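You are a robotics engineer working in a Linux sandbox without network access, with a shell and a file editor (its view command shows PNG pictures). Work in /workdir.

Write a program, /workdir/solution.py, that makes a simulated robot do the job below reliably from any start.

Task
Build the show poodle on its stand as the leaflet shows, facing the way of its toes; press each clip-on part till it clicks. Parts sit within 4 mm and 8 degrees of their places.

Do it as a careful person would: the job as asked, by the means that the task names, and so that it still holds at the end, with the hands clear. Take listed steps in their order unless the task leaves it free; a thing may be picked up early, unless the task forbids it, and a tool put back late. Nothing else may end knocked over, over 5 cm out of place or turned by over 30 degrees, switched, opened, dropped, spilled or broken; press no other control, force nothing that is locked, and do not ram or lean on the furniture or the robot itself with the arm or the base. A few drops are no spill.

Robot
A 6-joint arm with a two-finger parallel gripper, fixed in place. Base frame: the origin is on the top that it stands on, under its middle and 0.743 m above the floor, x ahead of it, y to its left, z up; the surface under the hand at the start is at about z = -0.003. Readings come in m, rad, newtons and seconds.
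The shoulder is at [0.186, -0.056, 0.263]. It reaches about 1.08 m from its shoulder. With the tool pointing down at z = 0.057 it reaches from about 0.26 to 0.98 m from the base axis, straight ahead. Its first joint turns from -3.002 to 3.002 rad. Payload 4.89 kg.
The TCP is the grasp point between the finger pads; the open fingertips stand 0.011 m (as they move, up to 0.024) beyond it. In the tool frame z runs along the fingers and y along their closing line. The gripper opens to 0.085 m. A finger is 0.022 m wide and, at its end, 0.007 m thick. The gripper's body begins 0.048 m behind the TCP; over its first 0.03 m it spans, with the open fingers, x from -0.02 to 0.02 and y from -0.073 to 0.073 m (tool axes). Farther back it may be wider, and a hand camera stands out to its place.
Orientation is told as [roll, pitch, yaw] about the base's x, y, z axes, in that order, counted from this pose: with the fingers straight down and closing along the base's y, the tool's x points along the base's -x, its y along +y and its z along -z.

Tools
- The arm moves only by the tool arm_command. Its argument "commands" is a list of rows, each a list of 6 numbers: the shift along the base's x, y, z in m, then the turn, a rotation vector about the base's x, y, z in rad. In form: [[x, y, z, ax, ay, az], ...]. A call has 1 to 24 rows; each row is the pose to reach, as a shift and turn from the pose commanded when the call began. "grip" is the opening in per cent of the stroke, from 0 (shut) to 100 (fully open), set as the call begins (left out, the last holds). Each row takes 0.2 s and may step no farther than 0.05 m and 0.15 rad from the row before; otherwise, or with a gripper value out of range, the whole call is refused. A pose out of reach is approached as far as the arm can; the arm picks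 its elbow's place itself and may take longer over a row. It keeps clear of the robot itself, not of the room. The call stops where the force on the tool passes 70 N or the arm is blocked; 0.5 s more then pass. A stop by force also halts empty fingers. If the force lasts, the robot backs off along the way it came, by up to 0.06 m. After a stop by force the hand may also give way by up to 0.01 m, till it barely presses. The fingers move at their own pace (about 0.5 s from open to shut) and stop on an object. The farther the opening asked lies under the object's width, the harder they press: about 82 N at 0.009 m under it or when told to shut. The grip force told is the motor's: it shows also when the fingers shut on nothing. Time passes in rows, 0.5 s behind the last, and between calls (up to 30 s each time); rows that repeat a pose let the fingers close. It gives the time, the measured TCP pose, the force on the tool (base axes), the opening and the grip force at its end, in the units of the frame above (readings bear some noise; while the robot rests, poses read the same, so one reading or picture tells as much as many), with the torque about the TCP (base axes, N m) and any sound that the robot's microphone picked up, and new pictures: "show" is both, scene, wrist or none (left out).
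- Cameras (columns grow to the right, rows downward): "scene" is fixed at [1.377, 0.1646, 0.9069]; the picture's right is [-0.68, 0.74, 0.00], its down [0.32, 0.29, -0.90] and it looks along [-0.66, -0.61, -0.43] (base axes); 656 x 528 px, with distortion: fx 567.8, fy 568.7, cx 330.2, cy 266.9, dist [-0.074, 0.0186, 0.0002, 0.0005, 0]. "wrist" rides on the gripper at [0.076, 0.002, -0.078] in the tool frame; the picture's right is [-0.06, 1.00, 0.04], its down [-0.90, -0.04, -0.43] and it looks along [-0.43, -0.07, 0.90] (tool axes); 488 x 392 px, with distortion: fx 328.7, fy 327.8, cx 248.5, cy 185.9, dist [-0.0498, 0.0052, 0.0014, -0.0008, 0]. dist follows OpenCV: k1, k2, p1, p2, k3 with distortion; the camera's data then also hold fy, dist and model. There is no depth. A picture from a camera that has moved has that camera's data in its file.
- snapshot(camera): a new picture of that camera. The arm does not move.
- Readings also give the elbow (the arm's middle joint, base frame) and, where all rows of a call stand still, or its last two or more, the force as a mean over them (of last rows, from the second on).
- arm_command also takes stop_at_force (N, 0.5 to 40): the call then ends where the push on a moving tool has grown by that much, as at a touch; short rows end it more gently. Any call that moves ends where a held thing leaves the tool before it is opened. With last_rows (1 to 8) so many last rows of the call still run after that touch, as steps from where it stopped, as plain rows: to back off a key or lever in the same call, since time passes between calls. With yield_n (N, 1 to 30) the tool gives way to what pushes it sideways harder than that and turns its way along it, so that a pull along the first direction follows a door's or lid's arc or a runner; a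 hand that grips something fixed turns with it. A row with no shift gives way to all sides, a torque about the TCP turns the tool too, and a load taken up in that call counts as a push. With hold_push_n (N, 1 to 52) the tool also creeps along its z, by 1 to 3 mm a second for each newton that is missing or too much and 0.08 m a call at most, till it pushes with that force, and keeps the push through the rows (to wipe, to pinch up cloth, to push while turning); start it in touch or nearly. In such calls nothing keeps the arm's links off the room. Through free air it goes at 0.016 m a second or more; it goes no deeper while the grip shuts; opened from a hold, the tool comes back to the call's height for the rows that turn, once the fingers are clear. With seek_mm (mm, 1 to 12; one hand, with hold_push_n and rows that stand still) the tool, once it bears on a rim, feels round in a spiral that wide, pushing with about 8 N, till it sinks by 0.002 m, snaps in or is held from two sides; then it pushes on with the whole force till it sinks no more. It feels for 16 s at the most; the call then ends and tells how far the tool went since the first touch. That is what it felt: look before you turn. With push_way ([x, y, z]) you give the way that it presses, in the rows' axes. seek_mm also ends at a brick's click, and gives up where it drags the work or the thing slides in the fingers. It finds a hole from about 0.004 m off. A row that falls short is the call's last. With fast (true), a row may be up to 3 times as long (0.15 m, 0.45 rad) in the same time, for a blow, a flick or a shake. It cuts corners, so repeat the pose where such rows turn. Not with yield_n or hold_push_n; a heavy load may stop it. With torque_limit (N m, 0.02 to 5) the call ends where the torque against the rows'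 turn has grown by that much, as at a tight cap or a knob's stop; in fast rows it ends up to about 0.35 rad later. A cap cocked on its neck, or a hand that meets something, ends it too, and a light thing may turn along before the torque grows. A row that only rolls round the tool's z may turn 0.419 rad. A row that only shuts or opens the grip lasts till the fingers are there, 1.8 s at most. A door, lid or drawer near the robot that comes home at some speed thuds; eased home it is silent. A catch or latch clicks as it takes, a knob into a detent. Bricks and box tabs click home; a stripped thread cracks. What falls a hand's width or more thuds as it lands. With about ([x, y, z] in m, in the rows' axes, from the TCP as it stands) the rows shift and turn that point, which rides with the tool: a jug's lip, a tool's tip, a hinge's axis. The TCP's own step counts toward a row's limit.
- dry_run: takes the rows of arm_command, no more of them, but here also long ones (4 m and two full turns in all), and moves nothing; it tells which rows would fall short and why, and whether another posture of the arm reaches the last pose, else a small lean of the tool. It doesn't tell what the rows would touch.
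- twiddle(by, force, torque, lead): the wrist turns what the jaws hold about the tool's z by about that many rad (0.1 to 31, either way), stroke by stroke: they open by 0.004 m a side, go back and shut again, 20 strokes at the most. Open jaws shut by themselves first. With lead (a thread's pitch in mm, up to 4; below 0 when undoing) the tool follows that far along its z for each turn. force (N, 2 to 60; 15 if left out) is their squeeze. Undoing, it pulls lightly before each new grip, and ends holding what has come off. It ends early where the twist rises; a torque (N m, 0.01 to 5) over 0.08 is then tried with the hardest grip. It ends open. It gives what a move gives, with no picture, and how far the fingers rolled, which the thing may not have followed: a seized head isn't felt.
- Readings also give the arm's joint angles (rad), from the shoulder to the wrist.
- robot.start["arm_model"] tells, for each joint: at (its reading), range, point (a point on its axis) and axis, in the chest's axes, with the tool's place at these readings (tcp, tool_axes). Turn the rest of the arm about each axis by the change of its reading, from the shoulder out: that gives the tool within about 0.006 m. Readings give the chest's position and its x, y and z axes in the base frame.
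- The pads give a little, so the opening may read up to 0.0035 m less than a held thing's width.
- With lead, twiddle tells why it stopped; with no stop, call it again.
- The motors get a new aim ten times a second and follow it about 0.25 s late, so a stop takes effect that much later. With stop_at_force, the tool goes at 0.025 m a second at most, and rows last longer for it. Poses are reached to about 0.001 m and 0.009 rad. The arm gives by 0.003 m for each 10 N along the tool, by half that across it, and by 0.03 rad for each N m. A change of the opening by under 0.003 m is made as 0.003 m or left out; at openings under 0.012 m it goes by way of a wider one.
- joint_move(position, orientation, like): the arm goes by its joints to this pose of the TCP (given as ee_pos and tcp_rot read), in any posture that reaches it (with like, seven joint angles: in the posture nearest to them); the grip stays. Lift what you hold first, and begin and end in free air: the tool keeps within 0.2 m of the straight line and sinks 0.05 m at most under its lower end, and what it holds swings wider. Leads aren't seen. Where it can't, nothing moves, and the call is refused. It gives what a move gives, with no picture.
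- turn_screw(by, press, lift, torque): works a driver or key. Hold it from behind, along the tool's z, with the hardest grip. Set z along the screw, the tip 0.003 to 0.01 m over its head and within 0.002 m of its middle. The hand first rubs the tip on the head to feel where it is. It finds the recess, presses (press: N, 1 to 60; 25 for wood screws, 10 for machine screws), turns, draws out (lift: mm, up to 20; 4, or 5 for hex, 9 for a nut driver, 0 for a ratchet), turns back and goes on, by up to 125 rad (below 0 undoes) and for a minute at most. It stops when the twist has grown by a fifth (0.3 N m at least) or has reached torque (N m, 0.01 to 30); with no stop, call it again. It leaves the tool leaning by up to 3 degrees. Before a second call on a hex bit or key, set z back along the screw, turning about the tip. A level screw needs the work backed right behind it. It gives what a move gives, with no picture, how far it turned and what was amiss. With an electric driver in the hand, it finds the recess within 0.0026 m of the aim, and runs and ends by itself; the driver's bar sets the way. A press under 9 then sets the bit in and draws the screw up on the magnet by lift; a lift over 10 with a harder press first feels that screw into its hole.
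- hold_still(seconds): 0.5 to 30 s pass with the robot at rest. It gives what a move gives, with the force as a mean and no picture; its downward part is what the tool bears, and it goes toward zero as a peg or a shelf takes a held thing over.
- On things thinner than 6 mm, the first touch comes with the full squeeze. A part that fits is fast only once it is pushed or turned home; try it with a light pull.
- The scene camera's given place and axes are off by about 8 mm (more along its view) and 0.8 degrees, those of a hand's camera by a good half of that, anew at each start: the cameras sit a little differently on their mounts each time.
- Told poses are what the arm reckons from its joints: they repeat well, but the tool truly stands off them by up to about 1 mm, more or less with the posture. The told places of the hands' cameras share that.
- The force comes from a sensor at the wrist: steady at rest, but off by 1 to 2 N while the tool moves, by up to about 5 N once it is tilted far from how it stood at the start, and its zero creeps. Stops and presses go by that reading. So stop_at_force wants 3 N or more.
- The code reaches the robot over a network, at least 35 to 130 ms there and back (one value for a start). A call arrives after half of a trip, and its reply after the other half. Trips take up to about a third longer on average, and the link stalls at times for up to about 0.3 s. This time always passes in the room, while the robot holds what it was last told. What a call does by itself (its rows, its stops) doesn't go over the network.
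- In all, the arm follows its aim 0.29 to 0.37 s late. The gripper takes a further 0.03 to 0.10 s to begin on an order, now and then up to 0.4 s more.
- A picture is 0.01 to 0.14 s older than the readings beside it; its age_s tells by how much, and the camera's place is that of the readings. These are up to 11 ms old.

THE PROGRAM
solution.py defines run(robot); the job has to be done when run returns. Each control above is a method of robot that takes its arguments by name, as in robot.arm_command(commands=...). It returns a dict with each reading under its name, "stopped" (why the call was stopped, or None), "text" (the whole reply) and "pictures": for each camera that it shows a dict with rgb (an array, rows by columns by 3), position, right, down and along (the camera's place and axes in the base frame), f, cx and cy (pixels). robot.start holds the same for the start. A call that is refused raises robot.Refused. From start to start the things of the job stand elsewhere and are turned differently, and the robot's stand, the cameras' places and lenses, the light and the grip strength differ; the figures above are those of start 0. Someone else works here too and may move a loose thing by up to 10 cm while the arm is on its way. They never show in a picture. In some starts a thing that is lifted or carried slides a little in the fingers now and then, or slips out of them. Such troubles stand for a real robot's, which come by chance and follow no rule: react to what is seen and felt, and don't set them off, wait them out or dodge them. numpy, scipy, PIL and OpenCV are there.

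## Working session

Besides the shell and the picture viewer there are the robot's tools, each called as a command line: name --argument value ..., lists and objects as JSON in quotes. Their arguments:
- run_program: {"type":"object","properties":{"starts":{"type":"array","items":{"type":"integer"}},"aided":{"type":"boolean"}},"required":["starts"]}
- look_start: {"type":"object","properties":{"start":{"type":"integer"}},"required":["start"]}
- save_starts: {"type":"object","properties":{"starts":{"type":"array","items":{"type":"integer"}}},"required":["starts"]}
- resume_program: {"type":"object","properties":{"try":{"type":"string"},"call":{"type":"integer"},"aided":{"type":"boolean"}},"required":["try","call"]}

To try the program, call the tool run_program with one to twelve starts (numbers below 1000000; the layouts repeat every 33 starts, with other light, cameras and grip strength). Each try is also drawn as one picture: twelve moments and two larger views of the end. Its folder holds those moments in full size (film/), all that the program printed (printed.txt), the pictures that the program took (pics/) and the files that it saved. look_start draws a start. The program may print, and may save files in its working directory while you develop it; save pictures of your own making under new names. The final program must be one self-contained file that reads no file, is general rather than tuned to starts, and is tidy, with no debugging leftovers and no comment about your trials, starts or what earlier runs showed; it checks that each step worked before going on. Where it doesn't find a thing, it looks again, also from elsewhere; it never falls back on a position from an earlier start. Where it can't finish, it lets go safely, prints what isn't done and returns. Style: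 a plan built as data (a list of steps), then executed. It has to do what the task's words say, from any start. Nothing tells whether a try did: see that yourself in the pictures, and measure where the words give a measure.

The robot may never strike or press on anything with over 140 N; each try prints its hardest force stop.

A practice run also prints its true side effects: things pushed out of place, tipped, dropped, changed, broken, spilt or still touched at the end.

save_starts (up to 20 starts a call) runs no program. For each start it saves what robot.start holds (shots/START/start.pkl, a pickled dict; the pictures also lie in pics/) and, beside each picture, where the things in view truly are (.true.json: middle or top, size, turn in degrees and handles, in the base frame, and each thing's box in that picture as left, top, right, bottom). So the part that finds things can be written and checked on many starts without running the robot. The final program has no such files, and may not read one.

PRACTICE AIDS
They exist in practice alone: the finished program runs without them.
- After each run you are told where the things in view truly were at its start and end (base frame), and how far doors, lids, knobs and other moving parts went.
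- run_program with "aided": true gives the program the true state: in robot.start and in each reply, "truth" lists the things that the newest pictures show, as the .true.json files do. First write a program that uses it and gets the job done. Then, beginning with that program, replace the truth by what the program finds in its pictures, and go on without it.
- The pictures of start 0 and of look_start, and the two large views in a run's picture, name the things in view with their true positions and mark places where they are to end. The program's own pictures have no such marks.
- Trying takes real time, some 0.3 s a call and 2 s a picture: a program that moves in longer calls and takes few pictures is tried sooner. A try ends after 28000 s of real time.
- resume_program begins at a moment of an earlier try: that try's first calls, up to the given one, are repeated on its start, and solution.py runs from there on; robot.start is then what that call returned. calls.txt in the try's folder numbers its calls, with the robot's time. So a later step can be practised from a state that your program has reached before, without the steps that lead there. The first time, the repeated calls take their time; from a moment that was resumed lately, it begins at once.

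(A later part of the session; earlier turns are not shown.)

```bash
cd /workdir && cat src/60_build.py | head -420
```

```text
# ----------------------------------------------------------------------------------- building

# A step puts a part on `seat` (mm, in the frame of the part `carrier`). It meets its pin `entry` mm
# above the seat, and is clear of everything `clear` mm above it.
Step = namedtuple("Step", "kind carrier seat entry clear")

PLAN = [
    *[Step(CUFF, STAND, (x, y, 32.5), 49.5, 49.5) for x, y in FEET],
    *[Step(HIND_LEG, STAND, (x, y, 60.5), 21.5, 21.5) for x, y in FEET[:2]],
    *[Step(FORELEG, STAND, (x, y, 60.5), 21.5, 21.5) for x, y in FEET[2:]],
    Step(BODY, STAND, (0, 0, 122.5), 12.5, 12.5),
    Step(NECK, BODY, (58, 0, 57.5), 58, 58),
    Step(MANE, BODY, (58, 0, 57.5), 42, 58),
    Step(COLLAR, BODY, (58, 0, 79.5), 20, 36),
    Step(HEAD, BODY, (58, 0, 99.5), 16, 16),
    *[Step(EAR, HEAD, (0, y, 2.6), 18, 40) for y in (36, -36)],
    Step(TOPKNOT, HEAD, (0, 0, 39.8), 12.2, 12.2),
    Step(TAIL, BODY, (-68, 0, 57.5), 13, 13),
    Step(POMPOM, TAIL, (0, 0, 36), 11, 11),
]
CARRIERS = {step.carrier for step in PLAN}

# stages: how often the part must be put down before it can be fitted; swivel: how the shutting fingers move it;
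# ready: the tool's pose before it closes in.
Grasp = namedtuple("Grasp", "merit tool width stages swivel opening ready", defaults=(None, None))
FIT_SLANT, STAND_SLANT = np.radians([33, 78])  # at most, between the fingers and a part's axis, to fit it or stand it up
CLIP_FORCE, SEAT_FORCE = 61.0, 7.0
MAX_SLIP = 4.5 * MM  # a part that has slid farther in the fingers is put down and taken anew


def jaw_frames(thing):
    """Tool axes for taking the thing, each with the point to take it at and a handicap."""
    kind, axis = thing.kind, thing.axis
    point = thing.world(kind.grip * EZ)
    if kind.jaws and axis[2] > 0.8:
        lines = [(thing.pose.R @ turn(roll * EX) @ heading(np.radians(jaw)), point, 6 * abs(roll))
                 for jaw in kind.jaws for roll in (0, 0.25, -0.25, 0.5, -0.5)]
    elif kind.jaws:
        ahead = thing.pose.R[:, 0]
        lines = [np.cos(roll) * heading(bearing(ahead) + angle) + np.sin(roll) * EZ
                 for angle in np.arange(24) * np.pi / 12 for roll in (0, 0.2, -0.2, 0.4, -0.4, 0.55, -0.55, 0.7, -0.7)]
        lines = [(line, point, abs(line[2])) for line in lines if abs(line @ ahead) < np.cos(np.radians(kind.jaws[0] - 6))]
    elif abs(axis[2]) > 0.8:
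        lines = [(line, point + kind.aside * np.cross(line, axis), 0)
                 for line in (thing.pose.R @ heading(angle) for angle in np.arange(24) * np.pi / 12)]
    else:
        level = unit(np.cross(axis, EZ))
        lines = [(side * turn(roll * axis) @ level, point + offset * MM * axis, 5 * abs(roll) + 0.7 * abs(offset) ** 0.5)
                 for side in (1, -1) for roll in (0, 0.2, -0.2, 0.4, -0.4)
                 for offset in (0, 6, -6, -26, -38, -44) if offset * MM > -0.9 * kind.grip]
        lines += [(side * axis, thing.centre + offset * MM * level, 2 + 0.3 * abs(offset))
                  for side in (1, -1) for offset in (0, 3.5, -3.5, 7, -7)]
    for line, place, handicap in lines:
        down = -axis if axis[2] > 0.8 else unit(line * line[2] - EZ)
        for pitch in np.radians([0, 12, -12, 20, -20, 25, -25, 31, -31, 38, -38, 46, -46, 53, -53, 61, -61]):
            z = turn(pitch * line) @ unit(down - line * (down @ line))
            yield np.c_[np.cross(line, z), line, z], place, handicap


def grasps(lying, arm, yaw=0.0, height=0.0):
    """Ways to take a thing, the best first: with room round the fingers, and fit to set it upright.

    With `yaw`, the fingers come askew, at this `height` on its axis; unless the thing is soft, they
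    turn it by that much as they shut.
    """
    kind, obstacles, found = lying.kind, arm.room.obstacles(lying), []
    pivot = lying.world(height * EZ)
    askew = Pose(pivot, turn(yaw * EZ)) @ Pose(-pivot)
    swivel = Pose() if kind.soft else askew
    thing, faced = lying.at(swivel @ lying.pose), lying.at(askew @ lying.pose)
    cloud, before = thing.cloud, lying.cloud
    if yaw and not kind.soft and thing.contains(obstacles.points, -MM).any():
        return []
    for R, point, handicap in jaw_frames(faced):
        if yaw and (abs(R[:, 1] @ faced.axis) > 0.5 or length(point - pivot) > 0.01):
            continue
        slant, local = angle_between(R[:, 2], -thing.axis), (cloud - point) @ R
        handicap += (8 * abs(yaw) + 1.5 * angle_between(R[:, 2], -EZ) ** 2 + 3 * min(slant, FIT_SLANT)
                     + 1.5 * min(slant, 1.4) ** 2 + 10 * max(slant - (1.2 if kind.rights_itself else 2), 0))
        for depth in MM * np.array([9, 6, 3.5, 1.5]):
            low, high = pinched(local, depth)
            width = min(high - low, STROKE)
            tool = Pose(point + R[:, 2] * (depth - tip_reach(width)), R)
            effort = arm.effort(tool)
            if effort == np.inf:
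                break
            lift = max(1.2 * MM - obstacles.above(tool, width, obstacles.floor)[0], 0) / max(-R[2, 2], 0.1)
            if lift > 3 * MM or width > STROKE - 0.005 or (kind.jaws and abs(low + high) > 3 * MM):
                continue
            tool, depth = backed_off(tool, lift), depth - lift
            pads, rest = obstacles.above(thing.pose.inverse() @ tool, width + 0.01, lambda points: 0)
            can_stand = pads > 0.5 * MM and rest > 4 * MM and slant < STAND_SLANT
            stages = 0 if slant < FIT_SLANT and can_stand else 1 if can_stand else 2
            merit = -handicap - 5 * stages - 0.1 * (9 - depth / MM) - 0.4 * max(3.5 - depth / MM, 0) - 0.15 * effort
            found.append(Grasp(merit, tool, width, stages, swivel))
    rated = []
    for grasp in sorted(found, key=lambda grasp: -grasp.merit):
        if len(rated) > 40 and grasp.merit + 8 < max(other.merit for other in rated) - 3:
            break
        shut = obstacles.to_hand(grasp.tool, grasp.width)
        if shut < -4 * MM:
            continue
        back, local = backed_off(grasp.tool, 0.03), grasp.tool.inverse()(before)
        span = 2 * np.abs(pinched(local, tip_reach(grasp.width))).max()
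        spare, opening = max((min(arm.clearance(grasp.tool, gap, obstacles), arm.clearance(back, gap, obstacles),
                                  obstacles.to_points(grasp.tool, gap, before), shut, 4 * MM), gap)
                             for gap in np.minimum(span + MM * np.array([16, 10, 6]), STROKE))
        ready = backed_off(grasp.tool, np.clip(tip_reach(opening) - local[:, 2].min(), 0, 0.045) + 0.012)
        if spare > -4 * MM and arm.effort(ready) < np.inf:
            merit = grasp.merit + 2 * spare / MM + 4 * min(spare / MM, 0)
            rated.append(grasp._replace(merit=merit, opening=opening, ready=ready))
    return sorted(rated, key=lambda grasp: -grasp.merit)


def approaches(thing):
    """Ways for the fingers to come, the plainest first: (yaw, height, the merit that makes it needless)."""
    kind = thing.kind
    yield 0, 0, np.inf
    if abs(thing.axis[2]) < 0.3 and not kind.jaws:
        heights = [kind.grip] + [kind.grip - 0.038] * (kind.grip > 0.045)
        for pace, enough in ((0.25, -9), (0.06, -40)):
            for yaw, side, height in itertools.product(np.arange(pace, 1.3 if kind.soft else 1.1, pace), (1, -1), heights):
                yield side * yaw, height, enough - 8 * yaw


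def shoves(thing, arm):
    """Ways to push a hemmed-in thing into the open with the shut fingers: (first tool pose, shift)."""
    obstacles, cloud = arm.room.obstacles(thing), thing.cloud
    leans = [np.zeros(3)] + [lean * heading(angle) for lean in (0.3, 0.6, 0.75, 0.9) for angle in np.arange(16) * np.pi / 8]
    for least, shift in itertools.product((0, -2 * MM), arm.room.escapes(thing, arm.linkage.base)[:12]):
        way = unit(shift)
        along, aside = ((cloud - thing.centre) @ np.c_[way, np.cross(EZ, way)]).T
        behind = np.r_[thing.centre[:2], cloud[:, 2].min()] + way * (along[np.abs(aside) < 0.015].min() - 0.015)
        places = [behind + offset * MM * np.cross(EZ, way) + share * np.ptp(cloud[:, 2]) * EZ
                  for offset in (0, 7, -7) for share in (0.3, 0.65)]
        for place, lean, yaw in itertools.product(places, leans, bearing(way) + np.arange(4) * np.pi / 2):
            tool = backed_off(Pose(place, turn(lean) @ turn(yaw * EZ) @ TOOL_DOWN), tip_reach(0))
            if arm.effort(backed_off(tool, 0.035)) < np.inf and all(
                    arm.clearance(tool.shifted(share * shift), 0, obstacles) > least for share in (0, 0.3, 0.6, 1.1)):
                yield tool, shift + 0.005 * way
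                break


def backed_off(tool, distance):
    return tool.shifted(-distance * tool.R[:, 2])


def skew(thing, pose):
    """The angle by which a part is off a pose; a round part may be turned any way about its axis."""
    return length(rotvec_of(thing.pose.R @ pose.R.T)) if thing.kind.jaws else angle_between(thing.axis, pose.R[:, 2])


class Builder:
    """Carries out the steps."""

    def __init__(self, robot):
        self.room = Room()
        self.arm = Arm(robot, self.room)
        self.lookout = Lookout(self.arm, self.room)
        self.failed_grasps, self.laid, self.unclicked = [], [], []

    def merit(self, thing):
        return next((grasp.merit for grasp in self.best_grasps(thing)), -np.inf)

    def overshadowed(self, steps):
        """A loose part that would be hard to take once the model has grown beside it, or None."""
        room, stand = self.room, self.room.built[0]
        late = [step.kind for step in steps if step.carrier is not STAND]
        near = [thing for thing in room.loose if thing.kind in late and length(thing.centre - stand.centre) < 0.22]
        for step in steps:
            room.built.append(Thing(step.kind, room.seat(step), room.scale))
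        merits = [self.merit(thing) for thing in near]
        room.built = [stand]
        return next((thing for thing, later in zip(near, merits) if later < -10 and self.merit(thing) > later + 3), None)

    def in_the_way(self, thing):
        """A loose neighbour that makes this part hard to take and is easier to take itself, or None."""
        room, loose = self.room, self.room.loose
        near = [other for other in loose if other is not thing and length(other.centre - thing.centre) < 0.15]
        merit = self.merit(thing) if near else 0
        if merit > -15:
            return None
        room.loose = [other for other in loose if other not in near]
        grasp = next(self.best_grasps(thing), None)
        room.loose = loose
        if grasp is None or grasp.merit < merit + 8:
            return None
        touched = (other for other in near if clash(thing.at(grasp.swivel @ thing.pose), other)
                   or min(Obstacles.to_points(tool, grasp.opening, other.cloud) for tool in (grasp.tool, grasp.ready)) < 4 * MM)
        return next((other for other in touched if self.merit(other) > merit), None)

    def make_room(self, steps):
        """Puts such parts aside while they can still be taken."""
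        for _ in range(8):
            try:
                if self.arm.load:
                    self.set_down()
                self.lookout.find_missing()
                thing = self.overshadowed(steps)
                if thing is None:
                    return
                self.pick(thing, self.lookout.measure(thing))
            except Dropped as dropped:
                self.room.missing.append(dropped.thing)
            except Trouble:
                continue

    def carry_out(self, step):
        """Takes a part, stands it up if need be, fits it and checks it; tries again where that goes wrong."""
        arm, reason = self.arm, "it could not be brought to its place"
        self.laid.clear()
        for attempt in range(20):
            clicks = arm.clicks
            try:
                try:
                    if arm.load:
                        self.set_down()
                    thing, views = self.choose(step.kind)
                    neighbour = self.in_the_way(thing) if attempt % 8 < 4 else None
                    if neighbour:
                        self.pick(neighbour, self.lookout.measure(neighbour))
                        continue
                    self.pick(thing, views, step)
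                    thing = self.fit(step)
                except Dropped as dropped:
                    reason, thing = dropped, dropped.thing
                    arm.grip(arm.gap + 0.03)
                    arm.follow([backed_off(arm.pose, 0.05)], 0.01)
                if thing and self.confirm(step, thing, clicks):
                    return
            except Trouble as trouble:
                reason = trouble
        raise Trouble(f"{step.kind.name}: {reason}")

    def choose(self, kind):
        """A loose part of this kind, freshly measured, with its pictures."""
        for _ in range(6):
            self.lookout.find_missing()
            parts = [thing for thing in self.room.loose if thing.kind is kind] or self.lookout.find_any(kind)
            if not parts:
                break
            thing = min(parts, key=self.awkwardness)
            views = self.lookout.measure(thing)
            if views:
                return thing, views
        raise Lost(f"no {kind.name} was found")

    def awkwardness(self, thing):
        space = self.room.obstacles(thing).tree.query(thing.cloud)[0].min()
        return length(thing.centre) - 10 * min(space, 0.03) - (thing.axis[2] > 0.9) - 10 * thing.centre[2]

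    def best_grasps(self, thing, step=None):
        """The grasps in order of merit; those that failed before, or do not suit the step, drop back."""
        options = []
        for yaw, height, enough in approaches(thing):
            if all(grasp.merit < enough for grasp in options):
                options += [grasp._replace(merit=grasp.merit - 10 * sum(
                    length(tool.p - grasp.tool.p) < 5 * MM and np.abs(np.diag(tool.R.T @ grasp.tool.R)).min() > 0.96
                    for tool in self.failed_grasps)) for grasp in grasps(thing, self.arm, yaw, height)[:150]]
        while options:
            options.sort(key=lambda grasp: grasp.merit)
            grasp = options.pop()
            load = thing.at(grasp.tool.inverse() @ thing.pose)
            if step and not grasp.stages and not self.seatings(step, load, grasp.width, 12):
                options.append(grasp._replace(merit=grasp.merit - 5, stages=1))
            else:
                yield grasp

    def shove(self, thing):
        """Pushes a hemmed-in part into the open; tells whether there was a way to."""
        arm = self.arm
        for tool, shift in itertools.islice(shoves(thing, arm), 10):
            if arm.travel(backed_off(tool, 0.035), 0):
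                reached = arm.feel_to(tool, 0.004, 4)
                if reached:
                    arm.follow([tool.shifted(shift)], 0.004, stop_at_force=3)
                arm.shift(-0.04 * tool.R[:, 2])
                if reached:
                    self.failed_grasps.clear()
                    self.room.lose(thing)
                    return True
        return False

    def pick(self, thing, views, step=None):
        """Takes and lifts a part that has just been measured in these views."""
        arm = self.arm
        if not views:
            raise Trouble("it has moved")
        if sum(length(tool.p - thing.centre) < 0.05 for tool in self.failed_grasps) > 2 and self.shove(thing):
            raise Trouble("it lay too close to something")
        for grasp in itertools.islice(self.best_grasps(thing, step), 60):
            if arm.travel(grasp.ready, grasp.opening):
                break
        else:
            self.shove(thing)
            raise Trouble("there is no way to take it")
        view, seen, others = arm.picture(), thing.at(thing.pose), self.room.besides(thing)
        adjust([seen], views + [view], ties(2 * MM, 0.03), others, (4, 2.5, 2))
        if agreement(seen, [view], others) < 0.45:
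            raise Trouble("it has moved")
        goal = grasp.tool.shifted(seen.centre - thing.centre)
        thing.pose = seen.pose
        if not self.close_on(thing, grasp, goal):
            self.failed_grasps.append(goal)
            arm.grip(grasp.opening)
            arm.follow([grasp.ready], 0.01)
            raise Trouble("the fingers did not get hold of it")
        self.failed_grasps.clear()
        self.room.loose.remove(thing)
        arm.load = thing.at(arm.pose.inverse() @ grasp.swivel @ thing.pose)
        arm.load.nudge(-EY * np.mean(pinched(arm.load.cloud, tip_reach(arm.gap))))
        arm.follow([arm.pose.shifted(0.016 * EZ)], 0.006)
        arm.rise(arm.pose.p[2] + 0.02, 0.015)
        self.check_load()

    def check_load(self, rise=0.0):
        """Measures the held part and gives the picture; if it has slid, the hand rises and the try is given up."""
        view = self.arm.picture()
        if self.lookout.measure_load(view) > MAX_SLIP:
            self.arm.shift(rise * EZ)
            raise Trouble("it slid in the fingers")
        return view

    def close_on(self, thing, grasp, goal):
        """Brings the open fingers round the part and shuts them; tells whether they hold it."""
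        arm = self.arm
        if not (arm.feel_to(goal, 0.004, 6) and arm.settle(goal, 0.8 * MM)):
            return False
        arm.grip(grasp.width - 0.011)
        if thing.kind.soft and arm.reading["grasp_force"] < 9:
            arm.grip(grasp.width - 0.0145)
        return -4 < (grasp.width - arm.gap) / MM < (14 if thing.kind.soft else 6) and arm.reading["grasp_force"] > 5

    def let_go(self, opening):
        """Opens the fingers and draws the hand back from the part; gives the part."""
        arm = self.arm
        thing, arm.load = arm.load.at(arm.held.pose), None
        arm.grip(opening)
        arm.follow([backed_off(arm.pose, 0.048)], 0.01)
        return thing

    def placings(self, load, gap, poses, rise):
        """Those of a held part's poses that leave room for the hand: (pose, opening), the best first."""
        arm, obstacles, rated = self.arm, self.room.obstacles(), []
        opening = min(max(gap, np.ptp(pinched(load.cloud, tip_reach(gap)))) + 0.01, STROKE)
        for pose in poses:
            tool = pose @ load.pose.inverse()
            effort = max(arm.effort(tool), arm.effort(tool.shifted(rise * EZ)), arm.effort(backed_off(tool, 0.05)))
            spare = min(obstacles.to_hand(tool, gap), 8 * MM) if effort < np.inf else 0
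            for at in (tool, tool.shifted(rise * EZ), backed_off(tool, 0.025), backed_off(tool, 0.05)):
                if spare > 0:
                    spare = min(spare, arm.clearance(at, opening, obstacles))
            if spare > 0:
                rated.append((spare / MM - 0.4 * effort, pose, opening))
        return [entry[1:] for entry in best_first(rated)]

    def seatings(self, step, load, gap, turns):
        yaws = [0] if step.kind.jaws else np.arange(turns) * 2 * np.pi / turns
        seat = self.room.seat(step) @ Pose(R=np.eye(3) if step.kind.jaws else turn(-EZ * bearing(load.pose.R[1])))
        return self.placings(load, gap, [seat @ Pose(R=turn(yaw * EZ)) for yaw in yaws], step.clear * MM * load.scale + 0.015)

    def resting_poses(self, lean, drop):
        """Free places for the held part with its axis at this lean, `drop` over the ground: (pose, opening)."""
        arm, load = self.arm, self.arm.load
        aslant = abs(float(load.axis[1]))
        for level in [np.cross(load.axis, EY)] * (aslant < 0.97) + [EZ - load.axis[2] * load.axis] * (aslant > 0.2):
            up = np.cos(lean) * load.axis - np.sin(lean) * unit(level) * np.copysign(1, level[2])
            rest = load.at(Pose(R=swing(up, EZ) @ load.pose.R))
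            rest.nudge(-np.r_[rest.centre[:2], rest.cloud[:, 2].min() - drop])
            spots = self.room.free_places(rest, arm.pose.p, arm.linkage.base)
            best = (self.placings(load, arm.gap, poses, 0.025)[:8 if lean or load.kind.jaws else 3] for poses in spots)
            yield from itertools.islice(itertools.chain.from_iterable(best), 10)

    def is_handy(self, thing, leaning):
        """Whether a part put down like this could be taken well again; it is not laid twice the same way."""
        if leaning and thing.kind.tumbles:
            return True
        if leaning and any(length(old.centre - thing.centre) < 0.03 and old.axis @ thing.axis > 0.6 for old in self.laid):
            return False
        return any(grasp.stages <= leaning for grasp in grasps(thing, self.arm)[:1])

    def resting_places(self):
        """Where to put the held part down: as upright as the grasp allows, and where it can be taken well again."""
        load, kind = self.arm.load, self.arm.load.kind
        leans = (0, 15, 25, 32, 37, 44, 52, 65, 75, 85, 100, 120, 150, 180) if kind.rights_itself else kind.leans
        for drop in (0, 0.004, 0.012):
            awkward = []
            for lean in np.radians(leans):
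                for pose, opening in self.resting_poses(lean, drop):
                    if self.is_handy(load.at(pose), lean > 0):
                        yield pose, opening
                    else:
                        awkward.append((pose, opening))
            yield from awkward

    def set_down(self):
        """Puts the held part on a free spot."""
        arm = self.arm
        for pose, opening in itertools.islice(self.resting_places(), 15):
            above = pose.shifted(0.025 * EZ) @ arm.load.pose.inverse()
            if arm.travel(above):
                slip = self.lookout.measure_load(arm.picture())
                if MAX_SLIP < slip < np.inf:
                    raise Trouble("it slid in the fingers")
                tool = self.tool_for(pose) if pose.R[2, 2] > 0.99 else pose @ arm.load.pose.inverse()
                if arm.feel_to(tool.shifted(4 * MM * EZ), 0.004, 5) or slip == np.inf:
                    arm.follow([tool.shifted(-1.5 * MM * EZ)], 0.001, stop_at_force=3)
                    self.laid += [arm.held] * (not arm.load.kind.rights_itself)
                    self.room.loose.append(self.let_go(opening))
                    return
                arm.follow([above], 0.01)
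        raise Trouble("there is no place to put it down")

    def tool_for(self, seat):
        """The tool pose that brings the held part to the seat; a round part keeps its turn."""
        held = self.arm.held
        R = seat.R if held.kind.jaws else swing(held.axis, seat.R[:, 2]) @ held.pose.R
        return Pose(seat.p, R) @ self.arm.load.pose.inverse()

    def fit(self, step):
```

```bash
cd /workdir && sed -n '420,700p' src/60_build.py; cat src/44_room.py
```

```text
    def fit(self, step):
        """Sets the held part on its pin, pushes it home and gives it; None if this grasp does not allow that."""
        arm, clear = self.arm, step.clear * MM * self.room.scale + 0.015
        opening = self.hover(step, clear) if angle_between(arm.load.axis, -EZ) < FIT_SLANT + 0.1 else None
        if opening is None:
            return None
        for _ in range(3):
            home = self.align(step)
            idle = arm.force
            if self.thread(step, home, idle):
                arm.push(idle, CLIP_FORCE if step.kind.clips else SEAT_FORCE, home.p[2] - 0.007)
                arm.ease(idle)
                return self.let_go(opening)
            arm.follow([arm.pose.shifted((home.p[2] + clear - arm.pose.p[2]) * EZ)], 0.005)
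            self.sight()
        raise Trouble("it would not go onto its pin")

    def hover(self, step, height):
        """Brings the held part to this height over its seat; gives the opening to let go with, or None."""
        arm = self.arm
        for looked in (False, True):
            opening = next((opening for pose, opening in self.seatings(step, arm.load, arm.gap, 36)[:8]
                            if arm.travel(pose.shifted(height * EZ) @ arm.load.pose.inverse())), None)
            if opening is None or self.sight() or looked:
                break
            arm.shift(0.04 * EZ)
            self.lookout.find_model()
        return opening

    def sight(self):
        """Measures the held part and the model in one picture; False if the model is hidden or has been moved."""
        view = self.check_load(0.04)
        return self.lookout.measure_model([view], [self.arm.held])

    def align(self, step):
        """Brings the held part's bore just over its pin, by sight; gives the tool's pose for the seated part."""
        arm, entry = self.arm, step.entry * MM * self.room.scale
        arm.settle(self.tool_for(self.room.seat(step)).shifted((entry + 0.005) * EZ), 0.5 * MM)
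        self.sight()
        home = self.tool_for(self.room.seat(step))
        arm.settle(home.shifted((entry + 0.003) * EZ), 0.5 * MM)
        return home

    def thread(self, step, home, idle):
        """Slides the held part down its pin, feeling for the bore if need be; tells whether it is on the pin."""
        arm, entry = self.arm, step.entry * MM * self.room.scale
        if not arm.feel_to(home.shifted((entry - 0.006) * EZ), 0.0015, 6) and arm.pose.p[2] - home.p[2] > entry - 0.0035:
            arm.rest(4, hold_push_n=8, seek_mm=4, push_way=[0, 0, -1])
        for tries_left in (2, 1, 0):
            arm.ease(idle)
            above = arm.pose.p[2] - home.p[2]
            if above < 0.007:
                return True
            if tries_left:
                arm.follow([arm.pose.shifted((0.002 - above) * EZ)], 0.003, stop_at_force=12)
        self.check_load(entry + 0.03)
        return above < entry - 0.003

    def confirm(self, step, thing, clicks):
        """Looks whether the part that left the hand sits in its place, and presses it if it has not clicked."""
        room = self.room
        room.loose.append(thing)
        for presses_left in (2, 1, 0):
            if length((thing.pose.p - room.seat(step).p)[:2]) > 0.015 or not self.lookout.measure_seated(thing, step):
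                room.lose(thing)
                return False
            seat = room.seat(step)
            off = thing.pose.p - seat.p
            if self.arm.clicks > clicks if step.kind.clips else length(off) < 0.003 and skew(thing, seat) < 0.1:
                break
            if not step.kind.clips or length(off[:2]) > 0.004 or angle_between(thing.axis, EZ) > 0.15:
                return False
            if presses_left:
                self.press_on(thing)
        else:
            self.unclicked.append(step.kind.name)
        yaw = bearing(thing.pose.R[:, 0]) if step.kind.jaws else 0
        thing.pose = Pose(thing.pose.p, turn(yaw * EZ)) if step.kind in CARRIERS else seat
        room.loose.remove(thing)
        room.built.append(thing)
        return True

    def come_down(self, place, yaws, gap, obstacles):
        """Lowers the open fingers round a place of the model, tips level with it; gives the idle force, or None."""
        arm = self.arm
        tools = [place @ Pose(tip_reach(0) * EZ, turn(yaw * EZ) @ TOOL_DOWN) for yaw in yaws]
        rated = [(min(arm.clearance(tool, gap, obstacles), 0.01), tool) for tool in tools]
        for _, tool in best_first((spare - MM * arm.effort(tool), tool) for spare, tool in rated if spare > -MM):
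            if arm.travel(tool.shifted(0.05 * EZ), gap):
                idle = arm.force
                arm.settle(tool.shifted(0.03 * EZ), 0.5 * MM)
                if arm.feel_to(tool, 0.004, 6):
                    return idle
                arm.shift(0.04 * EZ)
        return None

    def press_on(self, thing):
        """Presses on a seated part with the fingertips, shut round any pin on its top; tells whether it clicked."""
        arm, clicks = self.arm, self.arm.clicks
        top = Pose(thing.world((thing.pieces[0].points[:, 2].max() + 3 * MM) * EZ))
        idle = self.come_down(top, np.arange(16) * np.pi / 8, 0.016, self.room.obstacles(thing))
        if idle is not None:
            arm.grip(0)
            arm.push(idle, CLIP_FORCE, arm.pose.p[2] - 0.012)
            arm.ease(idle)
            arm.grip(0.016)
            arm.shift(0.04 * EZ)
        return arm.clicks > clicks

    def straighten_head(self):
        """Turns the head the way of the toes, by closing the fingers on its muzzle where that belongs."""
        arm, room = self.arm, self.room
        head = room.head[0]
        muzzle = Pose(head.pose.p, room.built[0].pose.R) @ Pose(np.array([46, 0, 10]) * MM * room.scale)
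        width = 0.022 * room.scale
        gap = min(width + 0.016 + 2.6 * abs(head.local(muzzle.p)[1]), STROKE)
        if self.come_down(muzzle, (0, np.pi), gap, room.obstacles()) is not None:
            arm.grip(width - 0.005)
            arm.grip(width + 0.016)
            arm.shift(0.06 * EZ)

    def inspect(self):
        """Looks the finished model over and straightens its head; gives what is still amiss."""
        room = self.room
        stand = room.built[0]
        for tries_left in (2, 1, 0):
            views = self.arm.look(stand.world(0.16 * EZ), 0.3, 4, (0.6, 0.9, 1.15), subject=stand)
            if not self.lookout.measure_model(views):
                self.lookout.find_model()
            elif tries_left and angle_between(room.head[0].pose.R[:, 0], stand.pose.R[:, 0]) > np.radians(4):
                self.straighten_head()
            else:
                break
        places, amiss = {STAND: stand}, [f"the {name} did not click" for name in self.unclicked]
        for step, thing in zip(PLAN, room.built[1:]):
            place = places[step.kind] = thing.at(Pose(places[step.carrier].world(np.array(step.seat) * MM), stand.pose.R))
            if step.kind in (NECK, COLLAR):  # these lie hidden under the head
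                continue
            adjust([thing], views, ties(2 * MM, 0.02), room.built)
            gain = agreement(thing, views, room.built) - agreement(place, views, room.besides(thing))
            if gain > 0.2 and (length(thing.centre - place.centre) > 4 * MM or skew(thing, place.pose) > np.radians(8)):
                amiss.append(f"the {step.kind.name} is out of place")
        return amiss

    def withdraw(self):
        """Puts down what the hand holds and takes the hand clear of the bench."""
        arm = self.arm
        with suppress(Trouble):
            if arm.load:
                self.set_down()
        with suppress(Trouble):
            if arm.load:
                arm.follow([arm.pose.shifted(-arm.pose.p[2] * EZ)], 0.005, stop_at_force=5)
                self.let_go(arm.gap + 0.02)
            arm.rise(Lookout.HEIGHT + 0.08)


def run(robot):
    builder, steps = Builder(robot), list(PLAN)
    try:
        builder.lookout.survey([step.kind for step in steps])
        builder.make_room(steps)
        while steps:
            builder.carry_out(steps[0])
            steps.pop(0)
        amiss = builder.inspect()
    except (Trouble, Lost) as trouble:
        amiss = [str(trouble), "still to be fitted: " + (", ".join(step.kind.name for step in steps) or "nothing")]
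    builder.withdraw()
    print("Not done: " + "; ".join(amiss) if amiss else "The poodle is built, and every clip-on part has clicked.")
class Room:
    """What is known of the bench and the things on it."""

    def __init__(self):
        self.bench, self.scale = 0.0, 1.0
        self.mats, self.leaflet = [], None
        self.built, self.loose, self.missing = [], [], []
        self.pegs = np.zeros((0, 3))

    @property
    def things(self):
        return self.built + self.loose

    @property
    def head(self):
        """The built head and what rides on it; it can swivel on the neck."""
        return [thing for thing in self.built if thing.kind in (HEAD, EAR, TOPKNOT)]

    def besides(self, thing):
        return [other for other in self.things if other is not thing]

    def seat(self, step):
        """Where the step's part belongs."""
        carrier = next(thing for thing in self.built if thing.kind is step.carrier)
        return Pose(carrier.world(np.array(step.seat) * MM), carrier.pose.R)

    def lose(self, thing):
        """Notes that a loose part is not where it was thought to be."""
        self.loose.remove(thing)
        self.missing.append(thing)

    def floor(self, points):
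        on_mat = np.zeros(np.shape(points)[:-1], bool)
        for mat in self.mats:
            on_mat |= mat.beyond(points) < Mat.RIM_WIDTH
        height = Mat.FELT * on_mat
        if self.built:
            plate = STAND.pieces[0].points.max(0)
            on_plate = np.all(np.abs(self.built[0].local(points)[..., :2]) < plate[:2], -1)
            height = np.where(on_plate, plate[2] * self.scale, height)
        return self.bench + height

    def obstacles(self, without=None):
        solid = [thing.cloud for thing in self.things + [self.leaflet] if thing not in (None, without)]
        solid += [self.pegs + 2 * MM * heading(angle) + share * Mat.PEG * EZ
                  for angle in np.arange(4) * np.pi / 2 for share in (0.5, 1)]
        return Obstacles(np.vstack([mat.rim for mat in self.mats] + solid), self.floor)

    def outside(self, points, stretch=0.0):
        """How far the points lie outside the part of the bench that the mats span, with `stretch` added at its ends."""
        corners = [mat.pose(np.c_[mat.half * [(1, 1), (1, -1), (-1, 1), (-1, -1)], np.zeros(4)])
                   + stretch * unit(mat.pose.p - other.pose.p) for mat, other in itertools.permutations(self.mats)]
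        hull = ConvexHull(np.vstack(corners)[:, :2]).equations
        return (points[..., :2] @ hull[:, :2].T + hull[:, 2]).max(-1)

    def handicap(self, points, base):
        """How awkward places are for the arm: beside tall things, or very near or far."""
        solid = self.obstacles().points
        elbowroom = cKDTree(solid[solid[:, 2] > self.bench + 0.07, :2]).query(points[..., :2], distance_upper_bound=0.14)[0]
        reach = length((points - base)[..., :2])
        return 0.2 * np.maximum(0.14 - elbowroom, 0) + 0.3 * np.maximum(np.abs(reach - 0.58) - 0.17, 0)

    def escapes(self, thing, base):
        """Level shifts that bring a hemmed-in thing into the open, the best first."""
        tree, found = self.obstacles(thing).tree, []
        for angle in np.arange(36) * np.pi / 18:
            shifts = np.arange(0, 0.13, 0.004)[:, None] * heading(angle)
            places = thing.centre + shifts
            space, outside = np.minimum(tree.query(places)[0], thing.kind.radius + 0.015), self.outside(places)
            passable = (np.minimum.accumulate(space) > 0.7 * space[0]) & (outside < max(outside[0], -0.03) + 0.01)
            score = space - self.handicap(places, base) - 0.06 * length(shifts)
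            gain = passable * (score - score[0])
            found.append((gain.max(), shifts[gain.argmax()]))
        return [shift for gain, shift in best_first(found) if gain > 2 * MM]

    def free_places(self, thing, near, base):
        """For a thing that rests at the origin: its poses at each clear spot within easy reach, the best spot first."""
        chart = Chart(np.mean([mat.pose.p for mat in self.mats], 0), 0.62, 5 * MM)
        points, solid = chart.points(self.floor(chart.points(0.0))), self.obstacles().points
        space = cKDTree(solid[solid[:, 2] > self.bench, :2]).query(chart.xy, distance_upper_bound=0.05)[0]
        outside = self.outside(points, 0.12 if thing.kind.jaws else 0)
        space = np.where((outside < 0.04) & (length(chart.xy - base[:2]) > 0.2), np.minimum(space, 0.05), 0)
        turned = [thing.at(Pose(R=turn(yaw * EZ)) @ thing.pose) for yaw in np.arange(16) * np.pi / 8]
        spares = np.array([cv2.erode(space, chart.shadow(one)) for one in turned])
        score = ((spares.mean(0) + spares.max(0)) / 2 + 1.5 * (points[..., 2] - self.bench) - 0.04 * length(points - near)
                 - self.handicap(points, base))
        score[(outside > -0.025) | (spares.max(0) < 0.008)] = -1
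        return [[one.pose.shifted(points[cell]) for one, spare in zip(turned, spares) if spare[cell] >= 0.008]
                for cell in chart.peaks(score, 0.03, -0.5, 8)]


class Obstacles:
    """Measures how far the arm and what it carries stay from a cloud of points and the floor."""

    MARGINS = MM * np.array([1, 1.5, 3, 4, 5, 8, 8, 8])
    CORNERS = np.array(list(itertools.product((0, 1), repeat=3)))

    def __init__(self, points, floor):
        self.points, self.floor = np.vstack([(0, 0, -9), points[points[:, 2].argsort()]]), floor
        self.tree, self.heights, self.squares = cKDTree(self.points), self.points[:, 2].copy(), length(self.points) ** 2

    @classmethod
    def to_points(cls, tool, gap, points):
        local = tool.R.T @ points.T - (tool.p @ tool.R)[:, None]
        local[1] = np.abs(local[1])
        return min(np.maximum(low - local, local - high).max(0).min(initial=1) - margin
                   for (low, high), margin in zip(hand_boxes(gap)[..., None], cls.MARGINS))

    @classmethod
    def above(cls, tool, gap, floor):
        """The hand's spare height over a floor, for the pads and for the rest."""
        corners = hand_boxes(gap)[:, cls.CORNERS, np.arange(3)]
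        corners = tool(np.concatenate([corners, corners * [1, -1, 1]], 1))
        heights = (corners[..., 2] - floor(corners)).min(1)
        return heights[0] - 0.3 * MM, (heights - cls.MARGINS)[1:].min()

    def to_hand(self, tool, gap):
        middle = tool((0.02, 0, -0.06))
        near = self.squares - self.points @ (2 * middle) < 0.14 ** 2 - middle @ middle
        return self.to_points(tool, gap, self.points.compress(near, 0))

    def to_links(self, links):
        spare = []
        for link in links:
            lowest = min(link[0][2], link[1][2]) - link[2]
            spare += [to_link(self.points[np.searchsorted(self.heights, lowest - 0.03):], link), lowest - 0.025]
        return min(spare) - 6 * MM

    def to_load(self, thing):
        points = thing.world(thing.kind.cloud[::3])
        return min(self.tree.query(points, distance_upper_bound=0.04)[0].min(), (points[:, 2] - self.floor(points)).min())
```

```bash
cd /workdir && cat src/32_find.py; cat dev/build.sh; ls dev; ls runs/046_start3020 runs/046_start3020/pics | head -30
```

```text
def seen_values(views, points, image_of):
    """For each view, its image's values at these points; NaN where it does not see them."""
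    pixels = [view.project(points) for view in views]
    return np.array([np.where(view.sees(at), sample(image_of(view), at), np.nan) for view, at in zip(views, pixels)])


def ranked(values, share):
    """The value that this share of the seeing views lie under; 0 where fewer than two see."""
    count = np.isfinite(values).sum(0)
    rank = (share * count).astype(int).clip(0, len(values) - 1)
    return np.where(count >= 2, np.take_along_axis(np.sort(values, 0), rank[None], 0)[0], 0)


def solidity(views, points, doubters):
    """How surely each point lies within something of the parts' warm colours; this share of the views may deny it."""
    return ranked(seen_values(views, points, lambda view: view.warm), doubters).astype(np.float32)


def balance_white(views, middles):
    """Takes the bench round the mats as the camera's white."""
    ring = np.array([middle + reach * heading(angle) for middle in middles for reach in (0.2, 0.23)
                     for angle in np.arange(0, 6.28, 0.05)])
    colours = np.vstack([sample(view.rgb, view.project(ring))[view.sees(view.project(ring))] for view in views]) + 1
    colours = colours[colours.sum(1) > np.percentile(colours.sum(1), 35)]
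    views[0].camera.white = np.median(colours / colours.mean(1, keepdims=True), axis=0)
    for view in views:
        view.develop()


class Mat:
    """A felt mat with a raised rim."""

    FELT, RIM, RIM_WIDTH, PEG = 8.3 * MM, 12.5 * MM, 5 * MM, 12 * MM

    def __init__(self, views, middle, bench):
        chart = Chart(middle, 0.28, 1.5 * MM)
        cold = ranked(seen_values(views, chart.points(bench + self.RIM), lambda view: -view.warmth), 0.5)
        reach = length(chart.xy - middle[:2])
        felt = (cold > max(0.52 * np.percentile(cold[reach < 0.1], 70), 0.03)).astype(np.uint8)
        labels = ndimage.label(cv2.morphologyEx(felt, cv2.MORPH_OPEN, chart.disc(4 * MM)))[0]
        sizes = np.bincount(labels[reach < 0.16]) * chart.cell ** 2
        if sizes[1:].sum() < 0.015:
            raise Trouble("a mat is not where it seemed to be")
        # Parts may cut the felt into patches; the stand's plate is of a less cold colour.
        tones = {label: np.median(cold[labels == label]) for label in np.flatnonzero(sizes >= 0.1 * sizes[1:].max()) if label}
        felt = np.isin(labels, [label for label, tone in tones.items() if tone > 0.72 * max(tones.values())])
        centre, sides, angle = cv2.minAreaRect(chart.xy[felt].astype(np.float32))
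        self.pose = Pose([*centre, bench], turn(EZ * np.radians(angle)))
        self.half = np.array(sides) / 2

    def beyond(self, points):
        """How far the points lie outside the felt."""
        return (np.abs(self.pose.inverse()(points)[..., :2]) - self.half).max(-1)

    @cached_property
    def rim(self):
        points = Chart(self.pose.p, 0.25, 2 * MM).points(self.pose.p[2] + self.RIM)
        points = points[np.abs(self.beyond(points) - self.RIM_WIDTH / 2) <= self.RIM_WIDTH / 2]
        return np.vstack([points, points[::2] - 5 * MM * EZ])

    def pegs(self, views, things):
        """The feet of the small wooden pegs that stand on the felt."""
        chart = Chart(self.pose.p, 0.21, 1.2 * MM)
        points = chart.points(self.pose.p[2] + self.FELT + self.PEG / 2)
        warmth = seen_values(views, points, lambda view: np.where(view.uncovered(things, 2), view.warmth, np.float32("nan")))
        inside = (self.beyond(points) < -7 * MM) & (np.isfinite(warmth).sum(0) >= 2)
        if not inside.any():
            return np.zeros((0, 3))
        warmth = ranked(warmth, 0.22)
        score = np.where(inside, warmth - 0.35 * np.median(warmth[inside]), -1)
        return np.reshape([points[cell] - self.PEG / 2 * EZ for cell in chart.peaks(score, 6 * MM, 0, 60)], (-1, 3))


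def find_leaflet(views, bench):
    """The leaflet on its easel, as a wedge, from the print that matches between pictures."""
    sift, points = cv2.SIFT_create(contrastThreshold=0.02), []
    marks = [sift.detectAndCompute(cv2.normalize(view.planes[..., 0], None, 0, 255, cv2.NORM_MINMAX, cv2.CV_8U), view.clear)
             for view in views]
    for (one, (keys, codes)), (two, (other_keys, other_codes)) in itertools.combinations(zip(views, marks), 2):
        base = two.pose.p - one.pose.p
        if not 0.06 < length(base) < 0.35 or min(len(keys), len(other_keys)) < 10:
            continue
        for best, second in cv2.BFMatcher().knnMatch(codes, other_codes, k=2):
            if best.distance < 0.75 * second.distance:
                rays = np.c_[one.rays(keys[best.queryIdx].pt), -two.rays(other_keys[best.trainIdx].pt)]
                depths = np.linalg.lstsq(rays, base, rcond=None)[0]
                if length(rays @ depths - base) < 4 * MM and 0.1 < depths.min() and depths.max() < 0.8:
                    points.append(one.pose.p + depths[0] * rays[:, 0])
    points = np.array([point for point in points if 0.015 < point[2] - bench < 0.4])
    random, members = np.random.default_rng(0), []
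    for _ in range(600 if len(points) > 30 else 0):
        a, b, c = points[random.choice(len(points), 3, replace=False)]
        normal = unit(np.cross(b - a, c - a))
        close = points[(np.abs((points - a) @ normal) < 4 * MM) & (points[:, 2] > bench + 0.04)]
        if 0.1 < abs(normal[2]) < 0.8 and len(close) > len(members):
            members = close
    if len(members) < 30:
        raise Trouble("the leaflet was not found")
    middle = members.mean(0)
    normal = np.linalg.svd(members - middle, full_matrices=False)[2][2]
    normal *= np.sign(normal[2])
    along = unit(np.cross(EZ, normal))
    up = np.cross(normal, along)
    spread = np.sort((members - middle) @ along)[[2, -3]]
    half = max(213 + max(404 - np.ptp(spread) / MM, 0) / 2, np.ptp(spread) / MM / 2 + 8)
    foot = middle + along * spread.mean() - up * (middle[2] - bench) / up[2]
    top = 310 * np.array([length(up[:2]), up[2]])
    section = np.vstack([np.linspace((-5, 0), top - (5, 0), 12), np.linspace((top[0] + 40, 0), top + (8, 0), 12)])
    wedge = Piece([(x, y, z) for x in np.linspace(-half, half, 16) for y, z in section], "steel")
    return Thing(Kind("leaflet", [wedge]), Pose(foot, np.c_[along, np.cross(EZ, along), EZ]))


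def rest_poses(kind, scale):
    """The kind's ways of lying on the level z = 0, each as a list of things turned about z."""
    ups = [(lean, 90) for lean in kind.leans] + [(lean, side * way) for lean, way in kind.tumbles for side in (1, -1)]
    for lean, way in ups:
        count = 1 if kind.jaws is None and lean % 180 == 0 else 24 if kind.radius < 0.06 else 48
        things = []
        for yaw in np.arange(count) * 360 / count:
            thing = Thing(kind, Pose(R=Rotation.from_euler("zxz", (90 - way, lean, yaw), degrees=True).as_matrix()), scale)
            thing.nudge(-np.r_[thing.centre[:2], thing.world(kind.points)[:, 2].min()])
            things.append(thing)
        yield things


def footprint(thing, chart):
    """A filter that answers to the thing's coloured outline, seen from above."""
    half = int((thing.kind.radius * thing.scale + 0.01) / chart.cell)
    mask = np.zeros((2 * half + 1,) * 2, np.uint8)
    for piece in thing.pieces:
        if piece.colour not in ("steel", "post", "plate"):
            corners = cv2.convexHull(((thing.world(piece.points)[:, :2] / chart.cell + half) * 16).astype(np.int32))
            cv2.fillConvexPoly(mask, corners, int(piece.colour != "bore" or piece.radius < 6 * MM), shift=4)
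    around = cv2.dilate(mask, chart.disc(7 * MM)) - cv2.dilate(mask, chart.disc(2 * MM))
    return (mask / mask.sum() - 0.7 * around / around.sum()).astype(np.float32)


def colour_match(thing, views, others):
    """How well the colours just inside the outline suit the thing (0 to 1)."""
    colours = []
    for view in views:
        points, normals, names = outline(thing, view, others)
        chosen = np.isin(names, ("pink", "yellow", "red"))
        colours.append(sample(view.planes, view.project(thing.world(points[chosen])) - 2 * normals[chosen]))
    light, warm, yellow = np.vstack(colours).T
    if len(light) < 12:
        return 0.0
    warmth, hue = warm / (light + 10), np.median(yellow) / max(np.median(warm), 1)
    ramp = {"pink": (0.45, 0.2), "yellow": (-0.08, 0.16), "red": (0.0, -0.2), "plate": (0.45, 0.2)}[thing.kind.colour]
    suits = np.clip((hue - ramp[0]) / (ramp[1] - ramp[0]), 0, 1)
    return np.mean(warmth > 0.05) * (0.78 + 0.22 * suits)


def likeness(thing, views, others=()):
    views = [view for view in views if thing.shows_in(view)]
    return agreement(thing, views, others) * colour_match(thing, views, others) if views else 0.0


def best_views(views, point, count=4):
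    seeing = [view for view in views if view.sees(view.project(point[None]))[0]]
    return sorted(seeing, key=lambda view: length(view.pose.p - point))[:count]


def candidates(kind, scale, views, chart, floor, others=(), tries=5):
    """Fitted guesses of where things of this kind lie on the chart, as (likeness, thing)."""
    found = []
    for things in rest_poses(kind, scale):
        main = next(piece for piece in kind.pieces if piece.colour != "plate")
        solid = solidity(views, chart.points(floor + things[0].world(main.centre)[2]), 0.5 if kind is STAND else 0.22)
        scores = np.array([cv2.filter2D(solid, -1, footprint(thing, chart), borderType=cv2.BORDER_CONSTANT)
                           for thing in things])
        for cell in chart.peaks(scores.max(0), 0.008, 0.4, tries):
            best = scores[(slice(None), *cell)].argmax()
            for index in {best, (best + len(things) // 2) % len(things)}:
                thing = things[index].at(things[index].pose.shifted(chart.points(floor)[cell]))
                near = best_views(views, thing.centre)
                if len(near) >= 2:
                    reach = max(6 * MM * near[0].focal[0] / length(near[0].pose.p - thing.centre), 4)
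                    adjust([thing], near, ties(4 * MM, 0.1), others, (reach, 0.7 * reach, 2.5, 2))
                    found.append((likeness(thing, near, others), thing))
    return best_first(found)


def dark_spot(thing, view, others):
    """The pixel of a dark hole that the picture shows within the thing's outline, or None."""
    nearer = [other for other in others if length(other.centre - view.pose.p) < length(thing.centre - view.pose.p)]
    inside = (1 - view.uncovered([thing])) & view.uncovered(nearer, 2) & cv2.erode(view.clear, None, iterations=3)
    size = 2 * int(4.5 * MM * view.focal[0] / length(view.pose.p - thing.centre)) + 1
    light = view.planes[..., 0] * inside
    filled = cv2.morphologyEx(light, cv2.MORPH_CLOSE, cv2.getStructuringElement(cv2.MORPH_ELLIPSE, (size, size)))
    depth = (filled - light) / (filled + 10) * cv2.erode(inside, None, iterations=2)
    if depth.max() < 0.3:
        return None
    labels = ndimage.label(depth > depth.max() / 2)[0]
    return np.argwhere(labels == labels.flat[depth.argmax()]).mean(0)[::-1]


def turned_to(thing, axis):
    """The thing, turned about its grip point to have this axis."""
    R = swing(thing.axis, axis) @ thing.pose.R
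    return thing.at(Pose(thing.world(thing.kind.grip * EZ) - thing.kind.grip * thing.scale * R[:, 2], R))


def by_its_bore(thing, views, others):
    """Guesses for a bead, as (likeness, thing), that have its bore where the pictures show it; none if they don't."""
    middle, ways = thing.world(thing.kind.grip * EZ), []
    for view in views:
        pixel = dark_spot(thing, view, others)
        if pixel is not None:
            ray = view.rays(pixel)
            aside = np.cross(ray, np.cross(view.pose.p - middle, ray))
            ways.append(ray * np.sqrt(max(length(middle - thing.pose.p) ** 2 - aside @ aside, 0)) - aside)
    if not ways:
        return []
    guesses = [turned_to(thing, axis) for axis in (sum(ways), thing.axis * np.sign(sum(ways) @ thing.axis))]
    for guess in guesses:
        adjust([guess], views, ties(4 * MM, 0.2), others, (8, 5, 3, 2))
    return [(likeness(guess, views, others), guess) for guess in guesses]


def clash(a, b):
    """Whether two things claim the same room."""
    if length(a.centre - b.centre) > a.kind.radius + b.kind.radius:
        return False
    return max(a.contains(b.cloud, 1 * MM).mean(), b.contains(a.cloud, 1 * MM).mean()) > 0.15


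#!/bin/bash
# usage: build.sh final | build.sh [LAST] [RUN STEP]
cd /workdir
if [ "$1" = final ]; then cat src/*.py > solution.py; exit; fi
R=None; [ -n "$2" ] && R="('$2',$3)" && python3 -c "import pickle;print('resume call',pickle.load(open('runs/$2/state$3.pkl','rb'))['n'])"
(cat src/*.py; echo; echo "LAST=${1:-18}; RESUME=$R"; echo 'HOOKS=r"""'; cat dev/hooks.py $EXTRA; echo '"""'; cat dev/debug.py) > solution.py
python3 -c "import solution"
allgrasp.py
brief.py
build.sh
cramped.py
debug.py
digest.sh
draw.py
ed.py
ends.py
exp_survey.py
fitshape.py
geo.py
handpics.py
hard.py
hooks.py
l20.pkl
leafends.py
lib0.py
load.py
mkstate.py
mont.py
moves.py
places.py
plan.py
show.py
slips.py
src_exp
t_find.py
things0.py
tr.py
variants.py
runs/046_start3020:
calls.txt
film
film.png
pics
printed.txt
solution.py

runs/046_start3020/pics:
000_scene.json
000_scene.png
000_wrist.json
000_wrist.png
001_wrist.json
001_wrist.png
007_wrist.json
007_wrist.png
010_wrist.json
010_wrist.png
015_wrist.json
015_wrist.png
019_wrist.json
019_wrist.png
024_wrist.json
024_wrist.png
028_wrist.json
028_wrist.png
031_wrist.json
031_wrist.png
034_wrist.json
```

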